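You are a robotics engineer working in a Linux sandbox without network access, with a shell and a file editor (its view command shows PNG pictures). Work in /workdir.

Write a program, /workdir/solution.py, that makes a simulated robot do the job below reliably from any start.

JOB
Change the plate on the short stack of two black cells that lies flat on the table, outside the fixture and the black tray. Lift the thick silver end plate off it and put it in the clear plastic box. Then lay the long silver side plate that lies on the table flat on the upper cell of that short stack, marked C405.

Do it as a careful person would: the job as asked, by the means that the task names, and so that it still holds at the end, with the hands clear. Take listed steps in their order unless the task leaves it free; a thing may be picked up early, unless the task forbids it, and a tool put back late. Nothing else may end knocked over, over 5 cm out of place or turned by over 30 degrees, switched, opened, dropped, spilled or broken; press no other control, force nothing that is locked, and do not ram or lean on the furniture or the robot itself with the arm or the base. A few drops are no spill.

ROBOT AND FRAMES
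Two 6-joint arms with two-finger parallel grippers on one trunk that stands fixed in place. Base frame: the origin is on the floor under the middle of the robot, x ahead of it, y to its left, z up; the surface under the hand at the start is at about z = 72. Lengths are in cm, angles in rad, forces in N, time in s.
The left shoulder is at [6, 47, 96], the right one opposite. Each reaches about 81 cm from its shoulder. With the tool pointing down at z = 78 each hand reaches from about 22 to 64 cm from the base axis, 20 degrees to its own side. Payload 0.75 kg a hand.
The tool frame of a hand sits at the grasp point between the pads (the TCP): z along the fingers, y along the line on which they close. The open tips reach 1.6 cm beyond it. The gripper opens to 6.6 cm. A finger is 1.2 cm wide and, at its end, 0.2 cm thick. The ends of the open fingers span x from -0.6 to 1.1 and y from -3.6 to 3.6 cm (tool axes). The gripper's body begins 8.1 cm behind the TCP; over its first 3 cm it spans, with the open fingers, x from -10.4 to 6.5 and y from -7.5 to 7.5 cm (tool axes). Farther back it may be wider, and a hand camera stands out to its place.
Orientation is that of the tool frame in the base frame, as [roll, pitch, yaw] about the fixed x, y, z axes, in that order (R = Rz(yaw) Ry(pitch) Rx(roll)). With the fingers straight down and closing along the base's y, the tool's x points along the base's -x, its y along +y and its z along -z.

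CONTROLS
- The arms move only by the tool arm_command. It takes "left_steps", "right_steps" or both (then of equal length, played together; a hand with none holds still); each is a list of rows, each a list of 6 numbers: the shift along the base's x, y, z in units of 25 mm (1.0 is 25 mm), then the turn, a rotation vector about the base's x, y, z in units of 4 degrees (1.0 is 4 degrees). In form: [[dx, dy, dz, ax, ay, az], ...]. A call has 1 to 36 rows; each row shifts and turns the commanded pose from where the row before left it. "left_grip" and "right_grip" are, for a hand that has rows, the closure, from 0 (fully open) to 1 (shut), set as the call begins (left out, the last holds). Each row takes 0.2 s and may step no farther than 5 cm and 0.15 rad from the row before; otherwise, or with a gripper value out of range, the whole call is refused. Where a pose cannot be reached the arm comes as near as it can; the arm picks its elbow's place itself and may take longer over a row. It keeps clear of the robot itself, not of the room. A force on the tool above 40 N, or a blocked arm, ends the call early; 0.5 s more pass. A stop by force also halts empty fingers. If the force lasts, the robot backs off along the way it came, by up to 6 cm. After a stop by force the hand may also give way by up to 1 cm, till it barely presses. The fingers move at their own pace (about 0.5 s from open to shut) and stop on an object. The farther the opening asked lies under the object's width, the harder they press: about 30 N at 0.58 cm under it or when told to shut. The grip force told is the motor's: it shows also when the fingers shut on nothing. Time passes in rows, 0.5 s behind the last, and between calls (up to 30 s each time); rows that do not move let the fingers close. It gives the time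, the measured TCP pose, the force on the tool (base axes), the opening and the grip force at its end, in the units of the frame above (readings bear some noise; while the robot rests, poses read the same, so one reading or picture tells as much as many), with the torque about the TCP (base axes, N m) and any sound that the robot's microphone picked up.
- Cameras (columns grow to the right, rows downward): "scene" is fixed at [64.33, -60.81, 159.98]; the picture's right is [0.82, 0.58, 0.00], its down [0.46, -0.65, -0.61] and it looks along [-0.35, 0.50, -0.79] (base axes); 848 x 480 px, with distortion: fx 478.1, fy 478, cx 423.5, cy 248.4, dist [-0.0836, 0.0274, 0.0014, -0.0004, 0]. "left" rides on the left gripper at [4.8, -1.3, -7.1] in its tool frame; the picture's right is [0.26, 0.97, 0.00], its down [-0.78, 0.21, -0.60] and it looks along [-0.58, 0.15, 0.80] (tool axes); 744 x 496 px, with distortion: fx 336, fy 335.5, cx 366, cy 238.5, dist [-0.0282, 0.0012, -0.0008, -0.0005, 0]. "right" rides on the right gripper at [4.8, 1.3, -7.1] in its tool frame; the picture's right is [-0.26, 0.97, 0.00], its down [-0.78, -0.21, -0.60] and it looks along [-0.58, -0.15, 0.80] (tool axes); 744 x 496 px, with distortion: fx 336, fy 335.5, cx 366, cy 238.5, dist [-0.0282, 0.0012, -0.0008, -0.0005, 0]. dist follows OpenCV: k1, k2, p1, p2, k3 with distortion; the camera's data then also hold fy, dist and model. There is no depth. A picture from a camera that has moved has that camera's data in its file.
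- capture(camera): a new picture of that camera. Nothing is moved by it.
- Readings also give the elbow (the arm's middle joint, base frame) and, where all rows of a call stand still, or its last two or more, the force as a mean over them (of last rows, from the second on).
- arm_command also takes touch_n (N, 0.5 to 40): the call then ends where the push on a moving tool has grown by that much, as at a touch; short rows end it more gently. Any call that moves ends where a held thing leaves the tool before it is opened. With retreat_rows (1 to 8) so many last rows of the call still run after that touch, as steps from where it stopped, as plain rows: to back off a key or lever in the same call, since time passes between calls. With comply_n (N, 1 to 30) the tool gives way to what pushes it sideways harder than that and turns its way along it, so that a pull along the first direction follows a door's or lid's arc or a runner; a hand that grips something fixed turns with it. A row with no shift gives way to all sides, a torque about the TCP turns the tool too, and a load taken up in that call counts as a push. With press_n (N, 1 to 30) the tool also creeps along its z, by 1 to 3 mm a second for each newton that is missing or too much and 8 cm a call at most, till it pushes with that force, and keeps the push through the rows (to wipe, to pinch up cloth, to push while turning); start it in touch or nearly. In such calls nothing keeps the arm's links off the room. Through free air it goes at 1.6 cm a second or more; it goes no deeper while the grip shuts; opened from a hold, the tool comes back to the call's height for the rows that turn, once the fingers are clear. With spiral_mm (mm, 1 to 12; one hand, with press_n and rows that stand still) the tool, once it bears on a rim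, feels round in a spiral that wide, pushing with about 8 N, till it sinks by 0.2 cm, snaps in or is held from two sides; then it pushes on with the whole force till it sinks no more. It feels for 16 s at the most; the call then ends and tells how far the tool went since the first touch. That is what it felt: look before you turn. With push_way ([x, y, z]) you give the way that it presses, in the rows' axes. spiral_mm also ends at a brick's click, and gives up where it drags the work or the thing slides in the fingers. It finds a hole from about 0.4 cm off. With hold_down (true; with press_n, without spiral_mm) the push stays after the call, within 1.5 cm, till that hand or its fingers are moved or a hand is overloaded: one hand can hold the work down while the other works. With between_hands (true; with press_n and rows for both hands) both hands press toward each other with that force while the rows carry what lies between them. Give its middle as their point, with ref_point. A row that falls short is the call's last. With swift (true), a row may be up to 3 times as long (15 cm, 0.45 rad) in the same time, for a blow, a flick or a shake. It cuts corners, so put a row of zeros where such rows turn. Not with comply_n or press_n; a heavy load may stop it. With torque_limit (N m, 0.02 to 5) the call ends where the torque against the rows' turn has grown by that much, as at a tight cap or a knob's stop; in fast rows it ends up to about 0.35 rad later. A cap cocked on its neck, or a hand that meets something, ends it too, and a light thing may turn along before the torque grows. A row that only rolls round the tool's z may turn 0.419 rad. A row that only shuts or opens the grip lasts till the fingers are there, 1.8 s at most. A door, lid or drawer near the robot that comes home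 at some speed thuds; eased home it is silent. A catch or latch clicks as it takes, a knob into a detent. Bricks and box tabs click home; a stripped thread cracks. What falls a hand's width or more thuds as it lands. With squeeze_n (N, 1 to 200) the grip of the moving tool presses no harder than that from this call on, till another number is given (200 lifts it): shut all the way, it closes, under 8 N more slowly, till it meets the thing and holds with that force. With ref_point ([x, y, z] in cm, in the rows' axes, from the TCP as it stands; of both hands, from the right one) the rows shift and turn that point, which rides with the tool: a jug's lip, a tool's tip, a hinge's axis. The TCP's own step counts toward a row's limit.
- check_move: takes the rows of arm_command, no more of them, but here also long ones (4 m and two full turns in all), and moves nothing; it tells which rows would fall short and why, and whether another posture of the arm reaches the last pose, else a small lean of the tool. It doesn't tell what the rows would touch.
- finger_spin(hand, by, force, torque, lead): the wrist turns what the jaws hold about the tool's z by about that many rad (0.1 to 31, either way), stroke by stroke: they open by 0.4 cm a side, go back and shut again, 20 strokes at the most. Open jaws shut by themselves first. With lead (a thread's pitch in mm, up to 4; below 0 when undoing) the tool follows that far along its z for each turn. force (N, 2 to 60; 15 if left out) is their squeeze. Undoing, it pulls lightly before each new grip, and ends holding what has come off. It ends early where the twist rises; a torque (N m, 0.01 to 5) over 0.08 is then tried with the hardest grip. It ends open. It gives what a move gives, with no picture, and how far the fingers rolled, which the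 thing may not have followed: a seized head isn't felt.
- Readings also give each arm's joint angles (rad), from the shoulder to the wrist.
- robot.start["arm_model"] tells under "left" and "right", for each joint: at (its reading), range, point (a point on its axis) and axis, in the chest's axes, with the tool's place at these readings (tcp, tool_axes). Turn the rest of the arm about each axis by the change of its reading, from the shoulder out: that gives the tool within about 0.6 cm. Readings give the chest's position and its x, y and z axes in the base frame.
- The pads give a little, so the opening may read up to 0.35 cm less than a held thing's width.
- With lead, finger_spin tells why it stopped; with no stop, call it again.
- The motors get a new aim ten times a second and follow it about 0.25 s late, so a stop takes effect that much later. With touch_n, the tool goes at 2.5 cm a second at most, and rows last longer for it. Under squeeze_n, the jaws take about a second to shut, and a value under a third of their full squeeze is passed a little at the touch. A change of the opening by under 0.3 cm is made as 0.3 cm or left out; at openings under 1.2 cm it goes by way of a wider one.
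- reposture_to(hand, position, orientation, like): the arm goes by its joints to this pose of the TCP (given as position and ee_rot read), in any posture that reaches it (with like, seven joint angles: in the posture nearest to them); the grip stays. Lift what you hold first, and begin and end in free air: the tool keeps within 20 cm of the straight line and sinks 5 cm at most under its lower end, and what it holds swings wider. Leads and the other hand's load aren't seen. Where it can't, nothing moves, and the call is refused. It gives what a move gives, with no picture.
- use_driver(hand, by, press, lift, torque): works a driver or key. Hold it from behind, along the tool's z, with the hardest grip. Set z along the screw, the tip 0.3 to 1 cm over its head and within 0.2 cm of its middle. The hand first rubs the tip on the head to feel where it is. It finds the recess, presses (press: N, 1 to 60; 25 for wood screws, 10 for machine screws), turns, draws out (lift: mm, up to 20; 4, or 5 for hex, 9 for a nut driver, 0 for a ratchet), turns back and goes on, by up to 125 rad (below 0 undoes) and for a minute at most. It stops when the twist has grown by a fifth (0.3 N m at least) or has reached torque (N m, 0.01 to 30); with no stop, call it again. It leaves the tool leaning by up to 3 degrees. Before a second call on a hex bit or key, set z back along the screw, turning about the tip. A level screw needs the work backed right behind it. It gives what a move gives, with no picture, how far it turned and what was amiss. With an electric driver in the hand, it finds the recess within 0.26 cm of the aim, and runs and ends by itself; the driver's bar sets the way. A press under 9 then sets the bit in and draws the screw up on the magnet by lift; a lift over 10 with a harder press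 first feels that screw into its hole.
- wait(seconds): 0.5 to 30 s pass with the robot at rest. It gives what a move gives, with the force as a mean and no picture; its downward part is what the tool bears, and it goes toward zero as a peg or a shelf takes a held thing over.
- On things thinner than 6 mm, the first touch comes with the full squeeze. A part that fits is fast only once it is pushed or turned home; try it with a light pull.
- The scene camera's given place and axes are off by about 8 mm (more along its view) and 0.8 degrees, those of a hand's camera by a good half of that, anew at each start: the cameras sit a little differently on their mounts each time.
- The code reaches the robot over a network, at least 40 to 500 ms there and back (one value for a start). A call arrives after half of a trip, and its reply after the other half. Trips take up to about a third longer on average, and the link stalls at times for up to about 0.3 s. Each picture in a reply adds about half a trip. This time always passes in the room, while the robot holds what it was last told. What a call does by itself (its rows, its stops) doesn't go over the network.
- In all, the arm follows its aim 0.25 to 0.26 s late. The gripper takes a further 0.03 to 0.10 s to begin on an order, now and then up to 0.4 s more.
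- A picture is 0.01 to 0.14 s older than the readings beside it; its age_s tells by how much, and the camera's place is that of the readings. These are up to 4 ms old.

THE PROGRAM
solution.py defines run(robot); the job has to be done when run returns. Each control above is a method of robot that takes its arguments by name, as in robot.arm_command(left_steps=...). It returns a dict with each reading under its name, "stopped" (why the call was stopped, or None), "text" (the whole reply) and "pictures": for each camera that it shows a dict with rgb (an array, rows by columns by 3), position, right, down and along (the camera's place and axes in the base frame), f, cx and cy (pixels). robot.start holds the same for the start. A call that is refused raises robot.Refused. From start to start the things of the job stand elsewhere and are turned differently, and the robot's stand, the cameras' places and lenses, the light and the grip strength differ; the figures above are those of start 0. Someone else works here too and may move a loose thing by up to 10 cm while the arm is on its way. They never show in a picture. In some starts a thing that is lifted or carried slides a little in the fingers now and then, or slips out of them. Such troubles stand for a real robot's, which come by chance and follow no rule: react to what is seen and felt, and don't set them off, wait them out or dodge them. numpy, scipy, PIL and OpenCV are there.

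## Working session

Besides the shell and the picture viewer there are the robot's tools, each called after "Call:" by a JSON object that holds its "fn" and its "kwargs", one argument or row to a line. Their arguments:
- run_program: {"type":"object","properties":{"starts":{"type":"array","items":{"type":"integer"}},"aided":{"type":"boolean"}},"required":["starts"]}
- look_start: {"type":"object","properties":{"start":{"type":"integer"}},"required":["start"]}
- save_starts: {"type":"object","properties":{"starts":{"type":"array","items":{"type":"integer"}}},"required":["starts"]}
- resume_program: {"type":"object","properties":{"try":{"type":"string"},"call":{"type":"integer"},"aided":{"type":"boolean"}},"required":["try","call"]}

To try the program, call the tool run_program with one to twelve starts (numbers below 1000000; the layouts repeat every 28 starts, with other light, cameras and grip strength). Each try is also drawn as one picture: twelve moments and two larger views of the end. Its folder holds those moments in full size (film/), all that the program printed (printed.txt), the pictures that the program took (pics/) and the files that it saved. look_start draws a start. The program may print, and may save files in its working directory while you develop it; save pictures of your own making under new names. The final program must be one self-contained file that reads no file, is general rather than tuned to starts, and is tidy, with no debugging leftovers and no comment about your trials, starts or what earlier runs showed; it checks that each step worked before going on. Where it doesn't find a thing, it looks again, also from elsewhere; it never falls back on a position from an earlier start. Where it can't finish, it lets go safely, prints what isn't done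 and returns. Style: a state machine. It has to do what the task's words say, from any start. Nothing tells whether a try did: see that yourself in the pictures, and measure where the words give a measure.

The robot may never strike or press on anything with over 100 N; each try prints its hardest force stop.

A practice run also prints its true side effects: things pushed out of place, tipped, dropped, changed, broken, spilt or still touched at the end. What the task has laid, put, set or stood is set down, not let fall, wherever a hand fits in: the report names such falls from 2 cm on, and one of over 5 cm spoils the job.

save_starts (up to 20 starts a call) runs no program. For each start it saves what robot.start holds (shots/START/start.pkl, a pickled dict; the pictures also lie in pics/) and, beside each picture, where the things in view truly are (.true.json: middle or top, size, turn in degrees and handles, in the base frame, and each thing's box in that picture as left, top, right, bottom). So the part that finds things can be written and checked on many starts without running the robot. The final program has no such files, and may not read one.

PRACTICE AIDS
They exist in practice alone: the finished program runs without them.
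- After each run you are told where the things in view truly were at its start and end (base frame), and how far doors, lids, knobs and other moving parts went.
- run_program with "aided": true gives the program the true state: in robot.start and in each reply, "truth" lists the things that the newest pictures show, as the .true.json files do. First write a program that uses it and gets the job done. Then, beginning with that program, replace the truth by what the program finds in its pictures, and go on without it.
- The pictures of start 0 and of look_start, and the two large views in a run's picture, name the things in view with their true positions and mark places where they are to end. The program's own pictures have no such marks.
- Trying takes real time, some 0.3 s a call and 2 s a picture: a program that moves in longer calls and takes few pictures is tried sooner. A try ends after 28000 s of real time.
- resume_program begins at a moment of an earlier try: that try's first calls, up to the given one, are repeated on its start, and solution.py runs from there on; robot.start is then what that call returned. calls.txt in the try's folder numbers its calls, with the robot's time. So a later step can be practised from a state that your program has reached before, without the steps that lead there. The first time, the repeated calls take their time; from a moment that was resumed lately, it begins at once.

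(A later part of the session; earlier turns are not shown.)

```bash
cd /workdir; cat src/d_arm.py
```

```text
# ---------------------------------------------------------------- arms

TIP = np.array([0.9, 0.0, 1.6])
LENS = np.array([4.8, 0.0, -7.1])
SIGHT = np.array([-0.42, 0.0, 0.91])  # a line of sight that passes between the open fingers
DOWN = np.diag([-1.0, 1.0, -1.0])
FINGER = np.array([[-0.1, 0.0, 1.7], [1.1, 0.0, 1.7], [-0.1, 0.25, 1.7], [1.1, 0.25, 1.7],
                   [-2.7, 0.5, -4.3], [2.9, 0.5, -4.3], [-2.7, 2.8, -4.3], [2.9, 2.8, -4.3],
                   [2.7, 0.4, -3.2], [2.7, 2.6, -3.2], [-2.0, 0.7, -7.0], [2.0, 0.7, -7.0], [2.0, 2.8, -7.0]])
HAND = np.array(  # balls (x, y, z, radius) in the tool frame: fingers, camera, rail, motor, bracket, wrist
    [[0, y, -2.2, 1.2] for y in (-3, 3)] + [[x, y, -4.6, 1.4] for x in (-1.5, 1.5) for y in (-3.4, 3.4)]
    + [[5.3, y, -7.8, 1.2] for y in (-1.3, 1.3)]
    + [[x, y, -8.2, 1.2] for x in (-0.8, 0.8) for y in (-6.3, -3.5, 3.5, 6.3)] + [[-1.5, 0, -11, 3]]
    + [[x, y, -11.2, 2.3] for x in (-7.5, -10.2) for y in (-1.1, 1.1)] + [[0, 0, z, 4.2] for z in (-15.5, -18, -21)])
LIMB_RADIUS = 3.3
FULL_OPENING = 6.6
EMPTY = 0.07  # shut fingers read less than this with nothing between them
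FREE_REACH = 56.8  # of the wrist from the shoulder; beyond it the joints' friction may read as a collision
OVERSTRETCH = 2.0  # how far beyond a limit of reach an arm may go where nothing else will do

Posture = namedtuple("Posture", "elbow wrist bearing reach shoulder_lift forearm_roll wrist_bend hand_roll")


def orientation(poses):
    """The tool's axes at hand poses."""
    heading, lean, roll = poses[..., 3], poses[..., 4, None], poses[..., 5, None]
    ahead, left = unit(heading), unit(heading + math.pi / 2)
    down = np.sin(lean) * ahead - np.cos(lean) * UP
    return np.stack([-np.cos(lean) * ahead - np.sin(lean) * UP, np.cos(roll) * left - np.sin(roll) * down,
                     np.sin(roll) * left + np.cos(roll) * down], -1)


def pose_of(tips, R):
    """The hand poses with these fingertips and tool axes."""
    angles = Rotation.from_matrix((R @ DOWN).reshape(-1, 3, 3)).as_euler("ZYX") * [1, -1, 1]
    return np.concatenate([tips, angles.reshape(tips.shape)], -1)


class Arm:
    """One arm: where it is, which poses it can take, and its moves."""

    def __init__(self, robot, side):
        self.robot, self.side = robot, side
        self.outward = 1 if side == "left" else -1
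        model = robot.start["arm_model"][side]
        _, shoulder, _, elbow, _, wrist, _ = np.array(model["point"])
        self.shoulder = shoulder + robot.start["chest position"]
        self.upper, self.fore, self.hand = length(np.array([elbow - shoulder, wrist - elbow, model["tcp"] - wrist]))
        self.shift, self.twist = np.zeros(3), np.eye(3)  # how the hand really stands from its reading
        self.mount = np.zeros(3)  # how its camera really sits from its given place, in tool axes
        self.closure, self.loaded = 0.0, False
        self.read(robot.start)

    def read(self, reply):
        self.tcp = self.shift + reply[self.side + "_position"]
        self.R_read = Rotation.from_euler("xyz", reply[self.side + "_ee_rot"]).as_matrix()
        self.opening = reply[self.side + "_grip_width"]
        self.push = reply[self.side + "_ft_force"][2]

    def correct(self, tcp, R):
        """Take this for the tool's true pose and allow for it in later readings; tells whether it is credible."""
        shift, twist = self.shift + tcp - self.tcp, self.R_read.T @ R
        if length(shift[:2]) > 7 or abs(shift[2]) > 2.6 or Rotation.from_matrix(twist).magnitude() > 10 * DEG:
            return False
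        self.tcp, self.shoulder, self.shift, self.twist = tcp, self.shoulder + shift - self.shift, shift, twist
        return True

    @property
    def R(self):
        return self.R_read @ self.twist

    @property
    def pose(self):
        return pose_of(self.tcp + self.R @ TIP, self.R)

    def posture(self, poses):
        R = orientation(poses)
        R_read = R @ self.twist.T
        fingers, closing = R_read[..., 2], R_read[..., 1]
        wrist = poses[..., :3] - R @ TIP - self.hand * fingers
        span = wrist - self.shoulder
        reach, bearing = length(span), np.arctan2(span[..., 1], span[..., 0])
        fold = (self.upper ** 2 + reach ** 2 - self.fore ** 2) / (2 * self.upper * reach)
        lift = np.arcsin(span[..., 2] / reach) + np.arccos(np.clip(fold, -1, 1))
        elbow = self.shoulder + self.upper * turned(unit(lift)[..., [0, 2, 1]], bearing)
        forearm = (wrist - elbow) / length(wrist - elbow)[..., None]
        left = unit(bearing + math.pi / 2)
        hinge = np.cross(forearm, fingers)
        return Posture(elbow, wrist, bearing, reach, lift,
                       np.arctan2(dot(fingers, left), dot(fingers, np.cross(left, forearm))),
                       np.arctan2(length(hinge), dot(forearm, fingers)),
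                       np.arctan2(dot(np.cross(hinge, closing), fingers), dot(hinge, closing)))

    def ease(self, poses, reach):
        """How far each joint is from its limit: 0 at the limit, 1 or more with room to spare."""
        p = self.posture(poses)
        return np.stack([(reach + OVERSTRETCH - p.reach) / 5, (p.reach - 19) / 5,
                         (p.shoulder_lift - 11 * DEG) / (5 * DEG),
                         (p.wrist_bend - 14 * DEG) / (12 * DEG), (121 * DEG - p.wrist_bend) / (8 * DEG),
                         (160 * DEG - abs(p.forearm_roll)) / (25 * DEG), (168 * DEG - abs(p.hand_roll)) / (12 * DEG),
                         (115 * DEG - abs(p.bearing)) / (15 * DEG)], -1)

    def balls(self, poses):
        """Centres and radii of balls that cover the hand and the forearm."""
        R, p = orientation(poses), self.posture(poses)
        hand = poses[..., None, :3] + (HAND[:, :3] - TIP) @ np.swapaxes(R, -1, -2)
        limb = p.wrist[..., None, :] + np.linspace(0.15, 1, 7)[:, None] * (p.elbow - p.wrist)[..., None, :]
        return np.concatenate([hand, limb], -2), np.r_[HAND[:, 3], [LIMB_RADIUS] * 7]

    def fingers(self):
        """The two fingers as convex bodies in the base frame."""
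        return [(FINGER + [0, self.opening / 2, 0]) * [1, s, 1] @ self.R.T + self.tcp for s in (1, -1)]

    def bodies(self):
        """Convex bodies that cover the whole arm."""
        centres, radii = self.balls(self.pose)
        corners = grid((-1, 1), (-1, 1), (-1, 1)) * 0.85
        upper_arm = np.r_[centres[-1] + 4 * corners, self.shoulder + 4 * corners]
        return [c + r * corners for c, r in zip(centres, radii)] + [upper_arm] + self.fingers()

    def within_reach(self, pose, reach):
        """The pose, drawn level toward the shoulder until the wrist is no farther from it than `reach`."""
        p = self.posture(pose)
        height = p.wrist[2] - self.shoulder[2]
        excess = length(p.wrist[:2] - self.shoulder[:2]) - math.sqrt(max(reach ** 2 - height ** 2, 400))
        return pose - np.r_[max(excess, 0) * unit(p.bearing), 0, 0, 0]

    def blend(self, first, last, count):
        """Poses from one to another: the wrist goes straight and the hand is never wound up."""
        ends, shares = np.array([first, last]), np.linspace(0, 1, count)[:, None]
        p = self.posture(ends)
        ends[:, 3] = p.bearing + wrap(ends[:, 3] - p.bearing)
        poses = ends[0] + shares * (ends[1] - ends[0])
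        poses[:, :3] += p.wrist[0] + shares * (p.wrist[1] - p.wrist[0]) - self.posture(poses).wrist
        return poses

    def rows_to(self, pose):
        """Rows that lead from the measured pose to another: gentle at both ends, and slow at full stretch."""
        poses = self.blend(self.pose, pose, 200)
        way = np.r_[0, np.cumsum(length(np.diff(poses * [1, 1, 1, 28, 28, 28], axis=0)))]
        reaches, paces = ([48, 53.5], [2.6, 0.5]) if self.loaded else ([51, 55.5], [3.5, 0.5])
        pace = np.interp(self.posture(poses).reach, reaches, paces)
        pace = np.minimum(pace, 0.5 + np.sqrt(np.minimum(way, way[-1] - way)))
        times = np.r_[0, np.cumsum(np.diff(way) / pace[1:])]
        ticks = np.linspace(0, times[-1], math.ceil(times[-1] + 0.01) + 1)
        poses = np.stack([np.interp(ticks, times, column) for column in poses.T], 1)
        R = orientation(poses)
        turns = Rotation.from_matrix(R[1:] @ np.swapaxes(R[:-1], 1, 2)).as_rotvec()
        return np.c_[np.diff(poses[:, :3] - R @ TIP, axis=0) / 2.5, turns / (4 * DEG)]

    def send(self, rows):
        """Play rows; tells why the robot stopped them, if it did."""
        for i in range(0, len(rows), 36):
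            call = {self.side + "_steps": rows[i:i + 36].tolist(), self.side + "_grip": self.closure}
            try:
                reply = self.robot.arm_command(**call)
            except self.robot.Refused as refusal:
                raise Setback(f"a move was refused: {refusal}") from refusal
            self.read(reply)
            if self.loaded and self.opening < EMPTY:
                self.loaded = False
                raise Setback("the part slipped out of the fingers")
            if reply["stopped"]:
                return reply["stopped"]
        return None

    def take_up(self, slack):
        """Strain the soft joints upward by about as much as they give before the hand rises."""
        self.send(self.rows_to(raised(self.pose, slack)))

    def follow(self, pose, slack=0.0):
        """Head for a pose once, aiming higher by a slack; rows start from the measured pose, which makes up for sag."""
        for _ in range(4):
            stopped = self.send(self.rows_to(self.within_reach(raised(pose, slack), self.posture(pose).reach)))
            if not stopped:
                return
            slack = 0.0
            if pose[2] > self.pose[2] - 1:  # a stop leaves the joints unstrained
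                self.take_up(2.5 if self.loaded else 1.5)
        raise Setback(f"the {self.side} arm was {stopped}")

    def move(self, pose, tolerance):
        """Go to a pose and correct until the hand is there; being a little high does no harm."""
        for _ in range(6):
            self.follow(pose)
            if self.is_at(pose, tolerance):
                return

    def is_at(self, pose, tolerance):
        error = self.pose - pose
        error[3] = wrap(error[3])
        return (length(error[:2]) < tolerance and -0.4 - tolerance / 2 < error[2] < 1 + 2 * tolerance
                and length(error[3:]) < (1 + 3 * tolerance) * DEG)

    def lower(self, pose, up=UP):
        """Go down toward a pose until the hand bears on something; tells how far above it that was."""
        free_push, lost, above = None, 0.0, (self.pose - pose)[:3] @ up
        for _ in range(24):
            step = np.clip(above - 1.5, 0.6, 2.5)
            start = self.pose if free_push is not None and lost else raised(pose, above, up)
            stopped = self.send(self.rows_to(raised(start, -step, up)))
            sunk = above - (self.pose - pose)[:3] @ up
            above -= sunk
            lost = 0.0 if sunk > step / 2 else lost + step - sunk
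            if free_push is None and not lost:
                free_push = self.push
            pressing = free_push is not None and self.push > free_push + 14
            if stopped or pressing or above < -1.5 or lost > (0.35 if above < 0.6 else 3.5 if free_push is None else 2):
                break
        return above

    def grip(self, opening):
        """Set the fingers' opening and wait for them."""
        self.loaded = False
        self.closure = 1 - opening / FULL_OPENING
        for _ in range(3):
            if not self.send(np.zeros((4, 6))):  # a stop halts the fingers
                return
```

```bash
cd /workdir; cat src/e_plan.py; cat dev/diag.py
```

```text
# ---------------------------------------------------------------- planning

def outside(a, b):
    """The signed distance from a corner region, given the distances beyond its two sides."""
    return np.sqrt(np.maximum(a, 0) ** 2 + np.maximum(b, 0) ** 2) + np.minimum(np.maximum(a, b), 0)


def beyond(points, half):
    """How far points lie outside a rectangle round the origin, seen from above."""
    return outside(abs(points[..., 0]) - half[0], abs(points[..., 1]) - half[1])


class Block(namedtuple("Block", "top half R", defaults=[np.eye(3)])):
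    """A solid that reaches down from its top, of which the middle and the half size are given."""

    def gap(self, points):
        local = (points - self.top) @ self.R
        return outside(beyond(local, self.half), local[..., 2])


class Walls(Block):
    """The sloping walls and the rim of the box."""

    def gap(self, points):
        local = (points - self.top) @ self.R
        depth = -local[..., 2]
        out = beyond(local, self.half - 5.35) - np.interp(depth, [0, 16], [4.1, 2.3])
        return outside(np.maximum(-out, out - np.interp(depth, [1.7, 3.2], [1.2, 0.15])), -depth)


def obstacle_of(thing):
    return (Walls if thing.shape is BOX else Block)(thing.world(thing.shape.size * UP), thing.shape.size / 2, thing.R)


TABLE_TOP = Block((0, 0, TABLE), (200, 200))
PLATFORM = Block((0, 0, 83.5), (19, 62))
TRUNK = Block((-3, 0, 200), (5, 5))

Grip = namedtuple("Grip", "x y z heading lean width cost droop")  # the fingertips' place is in the part's frame


def rib_grips(pinches, leans):
    """The end plate's grips at pinches (x, y, direction, width) beside the middle of a pocket, from either way."""
    grips = []
    for (x, y, direction, width), half, lean in itertools.product(pinches, (0, math.pi), leans):
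        ahead = 0.75 * math.tan((lean + 18) * DEG) - 0.35  # centres the leaning fingers in the pocket
        tips = [x, y, 0.5] + ahead * unit(direction + half)
        grips.append(Grip(*tips, direction + half, lean * DEG, width, (lean / 45) ** 4, 0))
    return Grip(*np.array(grips).T)


def flange_grips(shorts):
    """The side plate's grips: either flange, at these distances short of its middle."""
    grips = [Grip(way * (0.4 - short), y, 0.15, (1 - way) * math.pi / 2, lean * DEG, 0.16,
                  (lean / 60) ** 4 + min((short / 3) ** 2, 2), 0.5 + short / 2)
             for y, way, lean, short in grid(both(5.3), (1, -1), (0, 15, 25, 35, 40, 45), shorts)]
    return Grip(*np.array(grips).T)


MIDDLE_RIB = [(0, 0, 0, 0.6)]
OUTER_RIBS = ([(x, y, 0, 0.6) for x, y in grid((-5.15, 0, 5.15), both(5.57))]
              + [(x, y, math.pi / 2, 1.55) for x, y in grid(both(8.3), both(2.8))])

# carry: grips that balance the part; draw: grips that reach farther but can only shift it where it lies;
# slews: turns of the part that the closing fingers take up; reach and lift: the wrist's limits for holding
# and for raising this load; slack: how far the soft joints give before the part leaves its support
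Handling = namedtuple("Handling", "carry draw slews reach lift slack")
HANDLING = {
    END_PLATE: Handling(carry=rib_grips(MIDDLE_RIB, range(5, 40, 5)),
                        draw=rib_grips(MIDDLE_RIB + OUTER_RIBS, range(10, 45, 5)),
                        slews=np.arange(-10, 11, 5) * DEG, reach=54.5, lift=51.0, slack=5.0),
    SIDE_PLATE: Handling(carry=flange_grips((0, 2, 3, 4)), draw=flange_grips(range(-12, 13, 3)),
                         slews=np.zeros(1), reach=56.5, lift=56.5, slack=3.5),
}


def slides(spot, radius, step=1):
    """Spots (x, y, z, yaw, cost) to which a part at a spot could be shifted without lifting it."""
    steps = np.arange(-radius // step + 1, radius // step + 1) * step
    x, y, turn = grid(steps, steps, 10 * steps[abs(steps) <= 5]).T
    cost = (x * x + y * y) / 30 + (turn / 60) ** 2
    return (np.r_[spot, 0] + np.c_[x, y, 0 * x, turn * DEG, cost + 0.4 * (cost > 0)])[np.hypot(x, y) < radius]


def downhill(part, z):
    """Spots at a height to which a leaning part could be drawn off its support."""
    far, veer, turn = grid(range(2, 19), np.arange(-75, 76, 15) * DEG, (-0.3, 0, 0.3)).T
    places = part.position + far[:, None] * unit(math.atan2(part.normal[1], part.normal[0]) + veer)
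    return np.c_[places[:, :2], z + 0 * far, part.yaw + turn, far / 8 + veer ** 2 + 3 * turn ** 2]


def hand_poses(spots, grip):
    """The hand's poses for a part at spots (x, y, z, yaw), one row a spot and one column a grip."""
    yaw = spots[:, 3:4]
    tips = spots[:, None, :3] + turned(np.stack(np.atleast_1d(grip.x, grip.y, grip.z), -1), yaw)
    return np.concatenate([tips, np.stack(np.broadcast_arrays(yaw + grip.heading, grip.lean, 0.0), -1)], -1)


def hand_pose(spot, grip):
    return hand_poses(spot[None], grip)[0, 0]


def held_spot(pose, grip):
    """The spot of a part that is held by a hand at this pose."""
    yaw = pose[3] - grip.heading
    return np.r_[pose[:3] - turned(np.array(grip[:3]), yaw), yaw]


def lifted(pose, grip):
    """The pose at which a held part has just left its support."""
    return raised(pose, 1.5 + grip.droop)


def flattening(pick, place):
    """The poses through which a leaning part is drawn off its support and brought level, just over its place."""
    return [pick, np.r_[place[:2], pick[2:]], raised(place, 1.5)]


def outline(shape):
    """Points round the underside of a part."""
    steps = np.linspace(-0.5, 0.5, 9)
    return np.r_[grid(steps, (-0.5, 0.5), [0]), grid((-0.5, 0.5), steps[2:-2:2], [0])] * shape.size


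def load_of(shape, grip):
    """The outline of a held part, from the fingertips, with x along the hand's heading."""
    return turned(outline(shape) - [grip.x, grip.y, grip.z + grip.droop], -grip.heading)


def penalty(margins):
    """Zero where all margins are 1 or more, growing toward 0, and endless below it."""
    return np.where(margins.min(-1) < 0, np.inf, (np.clip(1 - margins, 0, 1) ** 2).sum(-1))


def costlier(spots, costs):
    """Spots with costs added to their own, less those that become endless."""
    return np.c_[spots[:, :4], spots[:, 4] + costs][np.isfinite(costs)]


class Room:
    """What an arm has to keep clear of, how far it may reach, and how much of its margins it may give up."""

    def __init__(self, arm, obstacles, reach, leeway):
        self.arm, self.obstacles, self.reach, self.leeway = arm, obstacles, reach, leeway

    def gap(self, points):
        return np.min([obstacle.gap(points) for obstacle in self.obstacles], 0)

    def hand_gap(self, poses):
        centres, radii = self.arm.balls(poses)
        return (self.gap(centres) - radii).min(-1)

    def pose_cost(self, poses, reach):
        ease = self.arm.ease(poses, reach)
        cost = 2 * penalty(ease) + 10 * np.maximum(1 - ease[..., 0], 0) ** 4
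        able = np.isfinite(cost)
        if able.any():
            cost[able] += 4 * penalty((self.hand_gap(poses[able])[:, None] - 0.9) / 1.6)
        return cost

    def fitting(self, shape, spots):
        """Those spots (x, y, z, yaw, cost) that a part fits, with a cost for little room added."""
        edge = spots[:, None, :3] + turned(outline(shape), spots[:, 3:4])
        column = np.concatenate([edge + [0, 0, height] for height in (1, 6, 15)], 1)
        beside = [np.where(block.top[2] > spots[:, 2:3] + 0.5, block.gap(column), 9) for block in self.obstacles]
        return costlier(spots, 3 * penalty((np.min(beside, (0, 2))[:, None] - 0.8) / 2.2))

    def sliding(self, part, spots):
        """Those spots to which a part can be slid in a straight line, with a cost for brushing past things added."""
        way = part.spot + np.linspace(0, 1, 9)[:, None] * (spots[:, None, :4] - part.spot)
        edge = way[..., None, :3] + turned(outline(part.shape), way[..., 3:])
        gaps = np.array([beyond((edge - block.top) @ block.R, block.half).min(-1)
                         for block in self.obstacles if block.top[2] > part.position[2] + 0.5])
        return costlier(spots, penalty((gaps - np.minimum(gaps[..., :1] - 0.3, 0.8)).min(0) / 1.5) / 3)

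    def resting(self, shape, spots):
        """Those spots at which a part can be left, with a cost for poor support added."""
        overhang = self.gap(spots[:, None, :3] + 3 * unit(np.arange(8) * math.pi / 4) - [0, 0, 2]).max(1) + 0.5
        return self.fitting(shape, costlier(spots, np.where(overhang < 1.4, 2 * np.maximum(overhang, 0) ** 2, np.inf)))

    def place_costs(self, spots, grips):
        """The cost of holding a part at spots, one row a spot and one column a grip."""
        poses = hand_poses(spots, grips)
        approachable = self.arm.ease(raised(poses, 5), np.inf).min(-1) > 0.1
        return np.where(approachable, self.pose_cost(poses, self.reach), np.inf) + spots[:, 4:]

    def launch(self, shape, grip, pick):
        """The pose from which to raise a part: over its place, or as much nearer as its weight and the box need."""
        spots = slides(held_spot(pick, grip), 11)
        spots = costlier(spots, self.pose_cost(hand_poses(spots, grip)[:, 0], HANDLING[shape].lift))
        spots = self.fitting(shape, spots[np.argsort(spots[:, 4])[:1500]])
        for pose in hand_poses(spots[np.argsort(spots[:, 4])[:15]], grip)[:, 0]:
            if self.way_cost([lifted(pick, grip), lifted(pose, grip)], load_of(shape, grip))[1]:
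                return lifted(pose, grip)
        return lifted(pick, grip)

    def way_cost(self, stops, load=None):
        """The cost of going through these poses, and whether it is safe; a load is best carried low."""
        poses = np.concatenate([self.arm.blend(a, b, 3 + int(length((b - a)[:3]) / 2 + 10 * abs(wrap(b[3] - a[3]))))
                                for a, b in zip(stops, stops[1:])])
        steps = np.r_[0, length(np.diff(poses * [1, 1, 1, 8, 8, 8], axis=0))]
        ease, gaps = self.arm.ease(poses, self.reach), self.hand_gap(poses)
        if load is not None:
            gaps = np.minimum(gaps, self.gap(poses[:, None, :3] + turned(load, poses[:, 3:4])).min(-1))
        away = length(poses[:, None, :3] - poses[[0, -1], :3])
        spare = min((gaps - np.minimum(1.5, (gaps[[0, -1]] - 0.5 + 0.05 * away).min(-1))).min(),
                    3 * (ease - np.minimum(0, ease[0] - 0.1)).min()) + self.leeway
        crowding = np.maximum(1 - gaps / 4.5, 0) ** 2 + 0.3 * (np.maximum(1 - ease / 0.7, 0) ** 2).sum(1)
        height = 0 if load is None else np.maximum(poses[:, 2] - poses[[0, -1], 2].max(), 0)
        return steps @ (0.03 + 0.006 * height + crowding) + (spare < 0) * (3 - 20 * spare), spare >= 0

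    def route(self, first, last, load=None):
        """The stops on a clear way up, across and down from one pose to another, or None."""
        arm = self.arm
        start, end = arm.posture(first), arm.posture(last)
        easy = self.reach - 2

        def stops(climb, aside, out, x2, y2, x, y, turn, straighten):
            height = max(first[2], last[2]) + climb
            x1, y1, _ = turned(np.array([out, aside, 0]), start.bearing)
            up, over = (arm.within_reach(np.r_[pose[:2] + shift, max(height, pose[2]), pose[3:]], max(reach, easy))
                        for pose, shift, reach in ((first, [x1, y1], start.reach), (last, [x2, y2], end.reach)))
            middle = arm.blend(up, over, 3)[1]
            bend = np.array([x, y, 0, turn, -straighten * middle[4], 0])
            way = [first, up] + [arm.within_reach(middle + bend, easy)] * bool(bend.any()) + [over]
            return [a for a, b in zip(way, way[1:] + [last]) if abs(a - b).max() > 0.01] + [last]

        @functools.cache
        def rating(choice):
            cost, safe = self.way_cost(stops(*choice), load)
            return cost + 0.15 * max(-choice[0], 0), safe  # cutting the corner is for when the arm can't rise so far

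        if abs(first - last).max() <= 0.01:
            return [last]
        choices = [(0, 2, 4, 6, 9, 12, 15, 18, -4, -8, -12), (0, -9, -6, -3, 3, 6, 9)] + [(0, -4, -2, 2, 4)] * 3
        choices += [(0, -7, 7), (0, -7, 7), (0, -0.7, 0.7), (0, 1) if load is None else (0,)]
        best = (0,) * len(choices)
        for i, values in list(enumerate(choices)) * 3:
            for trial in [best[:i] + (value,) + best[i + 1:] for value in values]:
                if rating(trial)[0] < rating(best)[0] - 0.02:
                    best = trial
        return stops(*best)[1:] if rating(best)[1] else None

    def over(self, pose, height, up=UP):
        """A pose above another, drawn in if it would overstretch the arm."""
        return self.arm.within_reach(raised(pose, height, up), max(self.reach - 0.2, self.arm.posture(pose).reach))

    def carry_route(self, shape, grip, first, spot):
        """The stops on the way of a held part to a little above a spot, or None."""
        return self.route(first, self.over(hand_pose(spot, grip), 4 + grip.droop), load_of(shape, grip))


Leg = namedtuple("Leg", "arm grip pick spot cost carried")


def same_start(leg, other):
    """Whether two legs begin with the same hand in about the same pose."""
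    return bool(other and leg.arm is other.arm and length((leg.pick - other.pick) * [1, 1, 0, 0, 9, 0]) < 2
                and abs(wrap(leg.pick[3] - other.pick[3])) < 12 * DEG)


def onward(rooms, shape, stages, goals):
    """Those stages from which a part can be taken on to a goal, with the cost of that added."""
    grips, stages, costs = HANDLING[shape].carry, rooms[0].resting(shape, stages), np.inf
    for room in rooms:
        finish = room.place_costs(goals, grips).min(0, initial=np.inf) + grips.cost
        costs = np.minimum(costs, (room.pose_cost(hand_poses(stages, grips), FREE_REACH - 0.5) + finish).min(1))
    return costlier(stages, costs)


def legs(rooms, part, spots, carried):
    """Ways to take hold of a part and to carry it, or else to draw it, to one of the spots."""
    handling, found = HANDLING[part.shape], []
    grips = handling.carry if carried else handling.draw
    local = hand_poses(np.zeros((1, 4)), grips) + handling.slews[:, None, None] * np.eye(6)[3]
    picks = pose_of(part.world(local[..., :3]), part.R @ orientation(local))
    tips = [picks[..., :3] + side * (grips.width[:, None] / 2 + 1.7) * orientation(picks)[..., 1] for side in (1, -1)]
    for room in rooms:
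        costs = room.pose_cost(picks, FREE_REACH) + (handling.slews[:, None] / (12 * DEG)) ** 2 + grips.cost
        costs += 6 * np.clip(-room.gap(np.array(tips)), 0, 1).sum(0)
        if part.leaning:  # it is best held near its middle, by a hand that is tilted little to the side
            costs += np.hypot(grips.x, grips.y) / 3 + (picks[..., 5] / (28 * DEG)) ** 2
        able = np.flatnonzero(np.isfinite(costs.min(0)))
        totals = costs.min(0)[able] + room.place_costs(spots, Grip(*np.array(grips)[:, able]))
        for g, total in zip(able, totals.T):
            grip, pick = Grip(*np.array(grips)[:, g]), picks[costs[:, g].argmin(), g]
            found += [Leg(room.arm, grip, pick, spots[s], total[s], carried)
                      for s in np.argsort(total)[:3] if np.isfinite(total[s])]
    return found



# ======== diagnostics (development only)
import pickle, time, traceback
np.set_printoptions(suppress=True, precision=2, linewidth=200)
LOG = []; TRUE = {}; CUR = {}
def truth_things(tl):
    T = {}
    for t in tl or []:
        if 'foot_top_z' not in t or 'yaw' not in t: continue
        p = np.array([*t['centre'][:2], t['foot_top_z'][0]]); R = rz(np.radians(t['yaw'])); th = None
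        if t['name'] == 'end plate': th = Thing(END_PLATE, p, R)
        if t['name'] == 'side plate': th = Thing(SIDE_PLATE, p, R)
        if t['name'] == 'reject box': th = Thing(BOX, p, R)
        if t['name'] == 'battery cell' and 77.5 < t['centre'][2] < 80 and abs(t['centre'][1]) < 15 and t['centre'][0] < 64 and t.get('tilt', 0) < 20: th = Thing(STACK, [p[0], p[1] - 0.2, 72], R)
        if th: th.raw = t; T[th.shape] = th
    return T
class Spy:
    def __init__(s, r): s.r = r; s.start = r.start; s.Refused = r.Refused; s.t = 0; s.n = 0; s.pics = 0; TRUE.update(truth_things(r.start.get('truth')))
    def arm_command(s, **k):
        r = s.r.arm_command(**k); s.t = r['t']; s.n += 1
        if r['stopped']: print('   STOP', s.n, r['stopped'][:90])
        extra = [l for l in r['text'].split('\n') if 'sound' in l.lower() or 'heard' in l.lower()]
        if extra: print('   SOUND', s.n, extra)
        side = 'left' if 'left_steps' in k else 'right'
        LOG.append(('cmd', side, np.sum(k[side + '_steps'], 0), len(k[side + '_steps']), {a: b for a, b in r.items() if a.startswith(side) or a in ('t', 'stopped')}, np.array(k[side + '_steps'])))
        return r
    def capture(s, camera):
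        r = s.r.capture(camera=camera); s.n += 1; s.pics += 1; TRUE.update(truth_things(r.get('truth')))
        job = CUR['job']; pic = dict(r['pictures'][camera]); pic['rgb'] = cv2.imencode('.png', pic['rgb'])[1]
        LOG.append(('pic', camera, pic, r.get('truth'), [(a.tcp, a.R_read, a.twist, a.opening, a.shift) for a in job.arms], CUR.get('state'),
                    {sh.name: (t.position.copy(), t.yaw) for sh, t in job.things.items()}, job.leg and tuple(job.leg.grip), job.shape and job.shape.name))
        return r
def terr(th):
    tr = TRUE.get(th.shape)
    if tr is None: return f'at {th.position.round(1)} {th.yaw / DEG:.0f}'
    return f'err {(th.position - tr.position).round(1)} {wrap(th.yaw - tr.yaw, math.pi) / DEG:.0f}' + (f' LEAN {math.acos(th.normal[2]) / DEG:.0f}' if th.leaning else '') + (f' true tilt {tr.raw.get("tilt")}' if tr.raw.get('tilt') else '')
def ps(p): return f'{p[:3].round(1)} {(np.r_[wrap(p[3]), p[4:]] / DEG).round()}'
def wrapm(cls, name, before=None, after=None):
    f = getattr(cls, name)
    def g(self, *a, **k):
        if before: before(self, *a, **k)
        r = f(self, *a, **k)
        if after: after(self, r, *a, **k)
        return r
    setattr(cls, name, g)
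PEEK = False
for _n in ('survey', 'choose', 'approach', 'hover', 'grasp', 'draw', 'flatten', 'lift', 'carry', 'aim', 'set_down', 'recover', 'finish', 'give_up'):
    def _b(self, _n=_n):
        CUR['state'] = _n; print(f'[{_n}] call {self.robot.n} t {self.robot.t:.0f}')
        if PEEK and _n in ('lift', 'draw', 'aim'):
            self.robot.capture(self.leg.arm.side)
    wrapm(Job, _n, _b)
_Mbest = Matcher.best
def _best(self, *a):
    m = _Mbest(self, *a); CUR.setdefault('q', []).append(m.quality); return m
Matcher.best = _best
def _match(self, m, view, shape, *a):
    print(f'    #{self.robot.pics} {shape.name}', f'q{m.quality:.2f} s{m.share:.2f} {terr(m.thing)}' if m else f'NONE q{max(CUR["q"], default=0):.2f}'); CUR['q'] = []
wrapm(Job, 'match', lambda *a: CUR.update(q=[]), _match)
def _plan(self, r):
    l = self.leg; pl = hand_pose(l.spot, l.grip)
    if not r: print(f'    plan {l.arm.side} c{l.cost:.1f} {"carry" if l.carried else "draw"} grip {np.array(l.grip[:2]).round(1)} pick {ps(l.pick)} place {ps(pl)} reach {l.arm.posture(np.array([l.pick, pl])).reach.round(1)}')
wrapm(Job, 'plan', None, _plan)
wrapm(Job, 'reroute', None, lambda self, r, f: print('    route', [ps(s) for s in self.stops[-1:]], len(self.stops), 'from', ps(f), 'R %.1f' % self.leg.arm.posture(f).reach))
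wrapm(Arm, 'correct', None, lambda self, r, *a: print('    shift', self.shift.round(1), 'twist', (cv2.Rodrigues(self.twist)[0].ravel() / DEG).round(1), '' if r else 'REJECTED'))
wrapm(Job, 'check_load', lambda *a: CUR.update(q=[]), lambda self, r, s: print('    load q%.2f' % CUR['q'][-1], terr(self.held())))
wrapm(Job, 'hand_view', lambda *a: CUR.update(q=[]), lambda self, r, arm: print('    mount q%.2f' % CUR['q'][-1], arm.mount.round(2)))
def _low(self, r, pose, *a):
    e = self.pose - pose; e[3] = wrap(e[3]); print(f'    lowered: off {e[:3].round(1)} {(e[3:] / DEG).round(1)}')
wrapm(Arm, 'lower', None, _low)
wrapm(Arm, 'grip', None, lambda self, r, o: o == 0 and print('    shut', self.opening))
import io, contextlib
def run(robot):
    spy = CUR['spy'] = Spy(robot); job = CUR['job'] = Job(spy); t0 = time.process_time(); out = io.StringIO()
    with contextlib.redirect_stdout(out):
        try: job.run()
        except Exception: print('CRASH', traceback.format_exc())
    open('diag.txt', 'w').write(out.getvalue())
    print('\n'.join(l[:110] for l in out.getvalue().split('\n') if l.startswith(('Setback', 'Done', 'Not', 'CRASH', '   STOP', '   SOUND')))[-700:])
    print('calls', spy.n, 'pics', spy.pics, 't', spy.t, 'cpu %.0f' % (time.process_time() - t0), 'legs', out.getvalue().count('[grasp]'))
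    pickle.dump((robot.start['arm_model'], {k: v for k, v in robot.start.items() if k not in ('pictures',)}, LOG), open('log.pkl', 'wb'))
```

```bash
cd /workdir; cat runs/039_start71/diag.txt | cut -c1-170 | head -120
```

```text
[survey] call 0 t 0
    #1 end plate q0.55 s1.00 err [-2.6 -0.2  1.6] -1
    #1 stack q0.67 s0.72 err [-2.5 -0.5  1.5] -0
    #1 box q0.48 s0.95 err [-2.3  1.   3. ] 0
    #1 side plate q0.63 s1.00 err [-2.3 -0.3  1.7] -0
    mount q0.80 [ 0.09  0.37 -0.37]
[choose] call 8 t 19
    plan right c1.5 carry grip [0.5 0. ] pick [52.  -4.  81.5] [84. 30.  0.] place [ 35.3 -26.8  72.9] [ 0. 30.  0.] reach [56.  28.2]
[approach] call 8 t 19
    #3 box q0.45 s0.72 err [-4.  -2.4 -0.7] 0
    #3 end plate q0.54 s1.00 err [-2.6 -0.3  1.4] -1
    mount q0.73 [ 0.66  0.19 -0.31]
    #4 end plate q0.51 s0.97 err [-0.  -0.6 -0. ] -2
    shift [-2.6 -1.   0. ] twist [ 1.4  1.  -1.5] 
    plan left c3.1 draw grip [8.3 2.3] pick [49.9  3.9 81.5] [-1. 30.  0.] place [49.9  5.1 81.5] [-21.  30.   0.] reach [54.8 51.7]
    #5 box q0.46 s0.55 err [-2.3  0.7  3.1] 0
    #5 end plate q0.55 s1.00 err [-2.5 -0.2  1.6] -1
    mount q0.77 [-0.03  0.37 -0.45]
    #6 end plate q0.58 s0.83 err [ 0.8  2.2 -0.9] 2
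    shift [0.  0.  0.9] twist [ 1.1 -2.3 -0.6] 
    plan left c4.6 draw grip [8.3 2.2] pick [53.1  7.4 81.5] [ 2. 35.  0.] place [51.5  5.6 81.5] [-28.  35.   0.] reach [54.3 51.2]
    #7 box q0.43 s0.54 err [-2.5 -0.5  2.1] -1
    #7 end plate q0.55 s1.00 err [-2.5 -0.2  1.6] -1
    plan left c3.0 draw grip [8.3 2.2] pick [50.   3.9 81.5] [-1. 35.  0.] place [49.   5.1 81.5] [-21.  35.   0.] reach [54.6 50.4]
    #8 box q0.46 s0.55 err [-2.4  0.1  2.6] -0
    #8 end plate q0.55 s1.00 err [-2.6 -0.4  1.4] -1
    mount q0.78 [ 0.02  0.44 -0.41]
    #9 end plate q0.59 s0.79 err [0.7 2.3 0.1] 2
    shift [0.  0.  0.9] twist [ 1.1 -2.7 -0.6] 
    plan left c4.4 draw grip [8.3 2.2] pick [53.   7.5 81.5] [ 2. 35.  0.] place [52.9  5.1 81.5] [-38.  35.   0.] reach [54.3 52.2]
Setback: the end plate can't be approached.
[recover] call 28 t 82
[survey] call 28 t 82
    #10 end plate q0.55 s1.00 err [-2.5 -0.2  1.6] -1
    #10 stack q0.66 s0.71 err [-2.6 -1.2  0.5] -0
    #10 box q0.47 s0.95 err [-2.5  0.2  2. ] -0
    #10 side plate q0.63 s1.00 err [-2.4 -0.4  1.5] -0
[choose] call 32 t 104
    plan left c3.4 draw grip [8.3 2.2] pick [50.   3.9 81.5] [-1. 35.  0.] place [49.   6.1 81.5] [-21.  35.   0.] reach [54.6 49.8]
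[approach] call 32 t 104
    #11 box q0.47 s0.54 err [-2.3  0.7  3. ] 0
    #11 end plate q0.55 s1.00 err [-2.6 -0.3  1.5] -1
    mount q0.80 [ 0.05  0.39 -0.42]
    #12 end plate q0.59 s0.78 err [ 0.6  2.2 -0. ] 2
    shift [0.  0.  0.9] twist [ 0.9 -2.6 -0.5] 
    plan left c4.4 draw grip [8.3 2.2] pick [53.   7.4 81.5] [ 2. 35.  0.] place [51.4  5.6 81.5] [-28.  35.   0.] reach [54.2 51.2]
    #13 box q0.43 s0.56 err [-2.5 -0.7  2. ] -1
    #13 end plate q0.55 s1.00 err [-2.5 -0.2  1.6] -1
    plan left c3.0 draw grip [8.3 2.2] pick [50.   3.9 81.5] [-1. 35.  0.] place [49.   5.1 81.5] [-21.  35.   0.] reach [54.6 50.5]
    #14 box q0.46 s0.54 err [-2.4 -0.   2.5] -0
    #14 end plate q0.55 s1.00 err [-2.5 -0.2  1.6] -1
    mount q0.80 [ 0.07  0.45 -0.24]
    #15 end plate q0.60 s0.82 err [ 0.7  2.2 -0.2] 2
    shift [0.  0.  1.1] twist [ 1.2 -2.7 -0.7] 
    plan left c4.5 draw grip [8.3 2.2] pick [53.   7.4 81.5] [ 2. 35.  0.] place [52.9  5.1 81.5] [-38.  35.   0.] reach [54.4 52.2]
    #16 box q0.43 s0.55 err [-2.5 -0.7  2. ] -1
    #16 end plate q0.55 s1.00 err [-2.5 -0.2  1.6] -1
    plan left c3.0 draw grip [8.3 2.2] pick [50.   3.9 81.5] [-1. 35.  0.] place [49.   5.1 81.5] [-21.  35.   0.] reach [54.7 50.5]
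Setback: the end plate can't be approached.
[recover] call 46 t 152
[survey] call 46 t 152
    #17 end plate q0.55 s1.00 err [-2.5 -0.2  1.6] -1
    #17 stack q0.66 s0.71 err [-2.6 -1.2  0.5] -0
    #17 box q0.47 s0.95 err [-2.4  0.3  2.2] -0
    #17 side plate q0.63 s1.00 err [-2.4 -0.3  1.7] -0
[choose] call 49 t 163
    plan left c3.4 draw grip [4.5 5.6] pick [46.5  0.2 81.5] [-91.  35.   0.] place [43.4  3.8 81.5] [-111.   35.    0.] reach [54.1 52.6]
[approach] call 49 t 163
    #18 box q0.47 s0.84 err [-2.4  0.8  3. ] -1
    #18 end plate q0.61 s0.57 err [-2.5 -0.3  1.5] -1
    mount q0.76 [-0.05  0.42 -0.43]
    #19 end plate q0.59 s0.96 err [0.1 0.8 0.6] -0
    shift [-2.6 -2.2  0.5] twist [-2.8 -1.1  2.5] 
[hover] call 53 t 174
    mount q0.75 [-0.    0.37 -0.36]
    #20 end plate q0.55 s0.65 err [-2.5 -1.6  0.5] -1
    shift [-2.8 -2.1  0. ] twist [-2.8 -0.6  2.7] 
[grasp] call 56 t 193
    lowered: off [ 0.3 -0.3  0.1] [-0.8  0.6  1. ]
    shut 0.57
    #21 box q0.48 s0.91 err [-2.4  0.7  2.8] -1
    #21 end plate q0.65 s0.57 err [-2.5 -0.9  0.7] -1
[draw] call 64 t 206
[survey] call 68 t 217
    #22 end plate q0.57 s1.00 err [-2.4  0.1  1.9] -0
    #22 stack NONE q0.67
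    #22 box q0.47 s0.95 err [-2.5  0.2  1.9] -0
    #22 side plate q0.62 s1.00 err [-2.4 -0.3  1.6] -0
[choose] call 71 t 224
    plan right c0.5 carry grip [0.5 0. ] pick [47.1 -2.7 81.5] [81. 30.  0.] place [ 34.5 -26.6  72.9] [180.  30.   0.] reach [55.2 46.9]
[approach] call 71 t 224
    #23 box q0.50 s0.76 err [-2.4  0.3  2.1] -0
    #23 end plate q0.57 s1.00 err [-2.4  0.1  2. ] -0
    mount q0.84 [ 0.66  0.22 -0.31]
    #24 end plate q0.49 s0.76 err [-2.5 -1.7  0.3] 0
    shift [-2.9 -0.7 -0.2] twist [ 2.8  2.1 -1.4] 
[hover] call 75 t 234
    mount q0.81 [ 0.78  0.16 -0.23]
    #25 end plate q0.59 s0.58 err [-2.6 -1.6 -0.1] -1
    shift [-3.1 -0.6 -0.2] twist [ 2.5  1.  -2.1] 
[grasp] call 78 t 254
    lowered: off [-0.   0.2  0.2] [-0.1  0.7  0.3]
    shut 0.57
    #26 box q0.52 s0.64 err [-2.6 -0.5  1.4] -1
    #26 end plate q0.58 s0.54 err [-2.4 -0.4  1.4] -0
    route ['[ 34.5 -26.8  77.1] [179.  30.   0.]'] 4 from [41.5 -1.7 83.1] [46. 30.  0.] R 50.0
[lift] call 86 t 268
[carry] call 88 t 278
[aim] call 93 t 300
    load q0.36 err [-3.  -0.6  1.2] -0 true tilt 6
    #27 box q0.52 s0.81 err [-2.6  0.   1.7] -1
    route ['[ 34.5 -26.6  77.1] [179.  30.   0.]'] 2 from [ 34.3 -26.4  94.5] [180.  33.  -1.] R 50.8
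[set_down] call 94 t 300
    lowered: off [0.3 0.2 0.2] [ 1.1 -0.5 -0.7]
[survey] call 105 t 318
    #28 end plate NONE q0.28
    #28 end plate NONE q0.28
    mount q0.71 [ 0.74  0.15 -0.27]
    #29 end plate q0.60 s0.89 err [-3.2 -0.5  0.2] 2
    shift [-3.1 -0.6 -0.4] twist [ 4.2 -2.2 -1.9] 
```

```bash
cd /workdir; for s in 73 76 78 80; do echo "=== $s"; grep -n -B22 -A1 "isn't under the hand" runs/039_start$s/diag.txt | cut -c1-160; done
```

```text
=== 73
55-[set_down] call 52 t 154
56-    lowered: off [0.1 0.2 0.2] [-0.3  0.3  0.6]
57-[survey] call 62 t 174
58-    #13 end plate q0.42 s1.00 err [-0.6  1.5 -0.1] -0
59-    #13 stack q0.54 s1.00 err [-0.7  1.1  0.1] 0
60-    #13 box q0.66 s0.94 err [-0.5  1.3  0.5] 1
61-    #13 side plate q0.71 s1.00 err [-0.8  1.3  1.1] -0
62-[choose] call 65 t 182
63-    plan left c4.1 carry grip [-0.4  5.3] pick [51.9 22.5 72.2] [-93.  -0.   0.] place [54.  27.5 72.2] [-135.    0.    0.] reach [53.8 53.4]
64-[approach] call 65 t 182
65-    #14 box q0.66 s0.94 err [-0.5  1.3  0.5] 1
66-    #14 side plate q0.71 s0.85 err [-0.8  1.4  1. ] -0
67-    mount q0.76 [-1.11 -0.13  0.33]
68-    #15 side plate q0.66 s0.85 err [-1.1  1.9  0.4] 1
69-    shift [-0.4  1.5  0. ] twist [ 0.9 -1.9  1.1] 
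70-[hover] call 69 t 197
71-    mount q0.78 [-1.02 -0.15  0.41]
72-    #16 side plate q0.41 s0.44 err [-0.8  0.9 -1.6] -0
73-    shift [-0.3  2.   1.6] twist [ 7.4 -5.6  1.4] 
74-    mount q0.79 [-1.07 -0.16  0.44]
75-    #17 side plate q0.41 s0.49 err [-0.8  1.  -0.6] -1
76-    shift [-0.3  2.   1.6] twist [ 7.4 -5.6  1.4] REJECTED
77:Setback: the side plate isn't under the hand.
78-[recover] call 76 t 229
=== 76
51-    load q0.50 err [ 0.  -1.2  0.9] 1 true tilt 2
52-    #11 box q0.57 s0.74 err [-0.2 -1.3  0.8] 1
53-    route ['[ 43.6 -27.4  77. ] [-0. 30.  0.]'] 2 from [ 41.4 -26.7  97.7] [ 1. 33. -2.] R 39.9
54-[set_down] call 47 t 125
55-    lowered: off [0.8 0.4 0.7] [-0.3  2.   0.8]
56-[survey] call 58 t 141
57-    #12 end plate q0.54 s1.00 err [-0.6 -1.7 -0.9] -0
58-    #12 stack q0.70 s1.00 err [-0.5 -1.5 -0.4] 1
59-    #12 box q0.57 s1.00 err [-0.2 -1.3  0.7] 1
60-    #12 side plate q0.70 s1.00 err [-0.8 -1.5 -0.1] 0
61-[choose] call 61 t 148
62-    plan left c3.7 carry grip [-0.4  5.3] pick [43.8 25.5 72.2] [-27.  -0.   0.] place [39.2  7.  72.2] [75.  0.  0.] reach [44.2 50.8]
63-[approach] call 61 t 148
64-    #13 box q0.57 s1.00 err [-0.2 -1.3  0.6] 1
65-    #13 side plate q0.70 s0.89 err [-0.8 -1.5 -0.3] 0
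66-    mount q0.82 [-0.29  0.12 -0.15]
67-    #14 side plate q0.64 s0.89 err [-0.9 -1.6  0.9] -0
68-    shift [-0.7 -1.8 -0.1] twist [-1.8 -0.2  1.3] 
69-[hover] call 65 t 159
70-    mount q0.85 [-0.26  0.18 -0.09]
71-    #15 side plate q0.65 s0.51 err [-0.8 -1.   0. ] 1
72-    shift [-0.7 -1.8 -0.2] twist [-1.1 -0.3  1.3] 
73:Setback: the side plate isn't under the hand.
74-[recover] call 68 t 173
=== 78
97-    route ['[35.7 12.8 76.7] [30. 35.  0.]'] 2 from [64.1 24.  74.2] [-0. 35.  0.] R 53.5
98-[lift] call 102 t 310
99-   STOP 104 stopped in row 6 (left hand): the held thing left the tool; the commanded pose is now the 
100-Setback: the part slipped out of the fingers.
101-[recover] call 104 t 320
102-[survey] call 107 t 326
103-    #24 end plate q0.37 s1.00 err [-1.2  1.7 -0.9] -0
104-    #24 stack q0.61 s1.00 err [-1.3  1.3  0. ] -0
105-    #24 box q0.49 s0.87 err [-1.2  0.3  0.9] 0
106-    #24 side plate q0.36 s1.00 err [-1.7 -0.2  1.3] 0
107-[choose] call 110 t 336
108-    plan left c3.8 carry grip [-1.6  5.3] pick [61.8 23.7 72.2] [-2. 25.  0.] place [35.1 12.7 72.2] [15. 25.  0.] reach [54.3 44.8]
109-[approach] call 110 t 336
110-    #25 box q0.50 s0.88 err [-1.2  0.2  1. ] 0
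111-    #25 side plate q0.37 s1.00 err [-1.6  0.4  0.9] -0
112-    mount q0.75 [-0.14 -0.04 -0.11]
113-    #26 side plate q0.56 s0.98 err [-0.9  3.6 -0.2] 3
114-    shift [-1.2  1.8 -0.2] twist [2.  2.1 1.6] 
115-[hover] call 114 t 350
116-    mount q0.80 [-0.12 -0.05 -0.05]
117-    #27 side plate q0.58 s0.46 err [-2.6  0.4  0.1] -2
118-    shift [-1.2  1.8 -0.3] twist [1.9 2.2 1.7] 
119:Setback: the side plate isn't under the hand.
120-[recover] call 117 t 366
=== 80
52-    load q0.49 err [-0.2 -1.1  1. ] 1 true tilt 8
53-    #11 box q0.50 s0.79 err [0.4 0.6 2. ] 1
54-    route ['[ 41.1 -30.5  77. ] [-168.   30.    0.]'] 2 from [ 40.4 -29.9  95.8] [-170.   32.   -2.] R 53.1
55-[set_down] call 55 t 160
56-    lowered: off [ 0.3  0.  -0.4] [ 0.2 -0.5 -0.4]
57-[survey] call 65 t 179
58-    #12 end plate q0.36 s1.00 err [-0.5 -1.2 -0. ] 1
59-    #12 stack q0.64 s1.00 err [-0.7 -0.8 -0.2] 1
60-    #12 box q0.52 s0.85 err [0.5 0.7 2.4] 1
61-    #12 side plate q0.63 s1.00 err [-1.2 -0.9 -0.1] 1
62-[choose] call 69 t 189
63-    plan left c4.2 carry grip [-0.4 -5.3] pick [62.9 25.  72.2] [-55.  45.   0.] place [58.5  2.3 81.2] [-14.  45.   0.] reach [50.3 56.2]
64-[approach] call 69 t 189
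65-    #13 box q0.52 s0.85 err [0.5 0.7 2.4] 1
66-    #13 side plate q0.63 s0.97 err [-1.2 -0.9 -0.1] 1
67-    mount q0.76 [-0.21  0.38 -0.36]
68-    #14 side plate q0.60 s0.98 err [0.1 0.2 0.3] -0
69-    shift [-1.4 -1.1 -0.3] twist [-0.1  0.4 -0.7] 
70-[hover] call 73 t 203
71-    mount q0.67 [-0.1  0.3 -0.2]
72-    #15 side plate q0.59 s0.46 err [-2.4 -1.5 -0.4] 1
73-    shift [-1.4 -1.1  0.1] twist [-0.3  1.2 -0.5] 
74:Setback: the side plate isn't under the hand.
75-[recover] call 76 t 222
```

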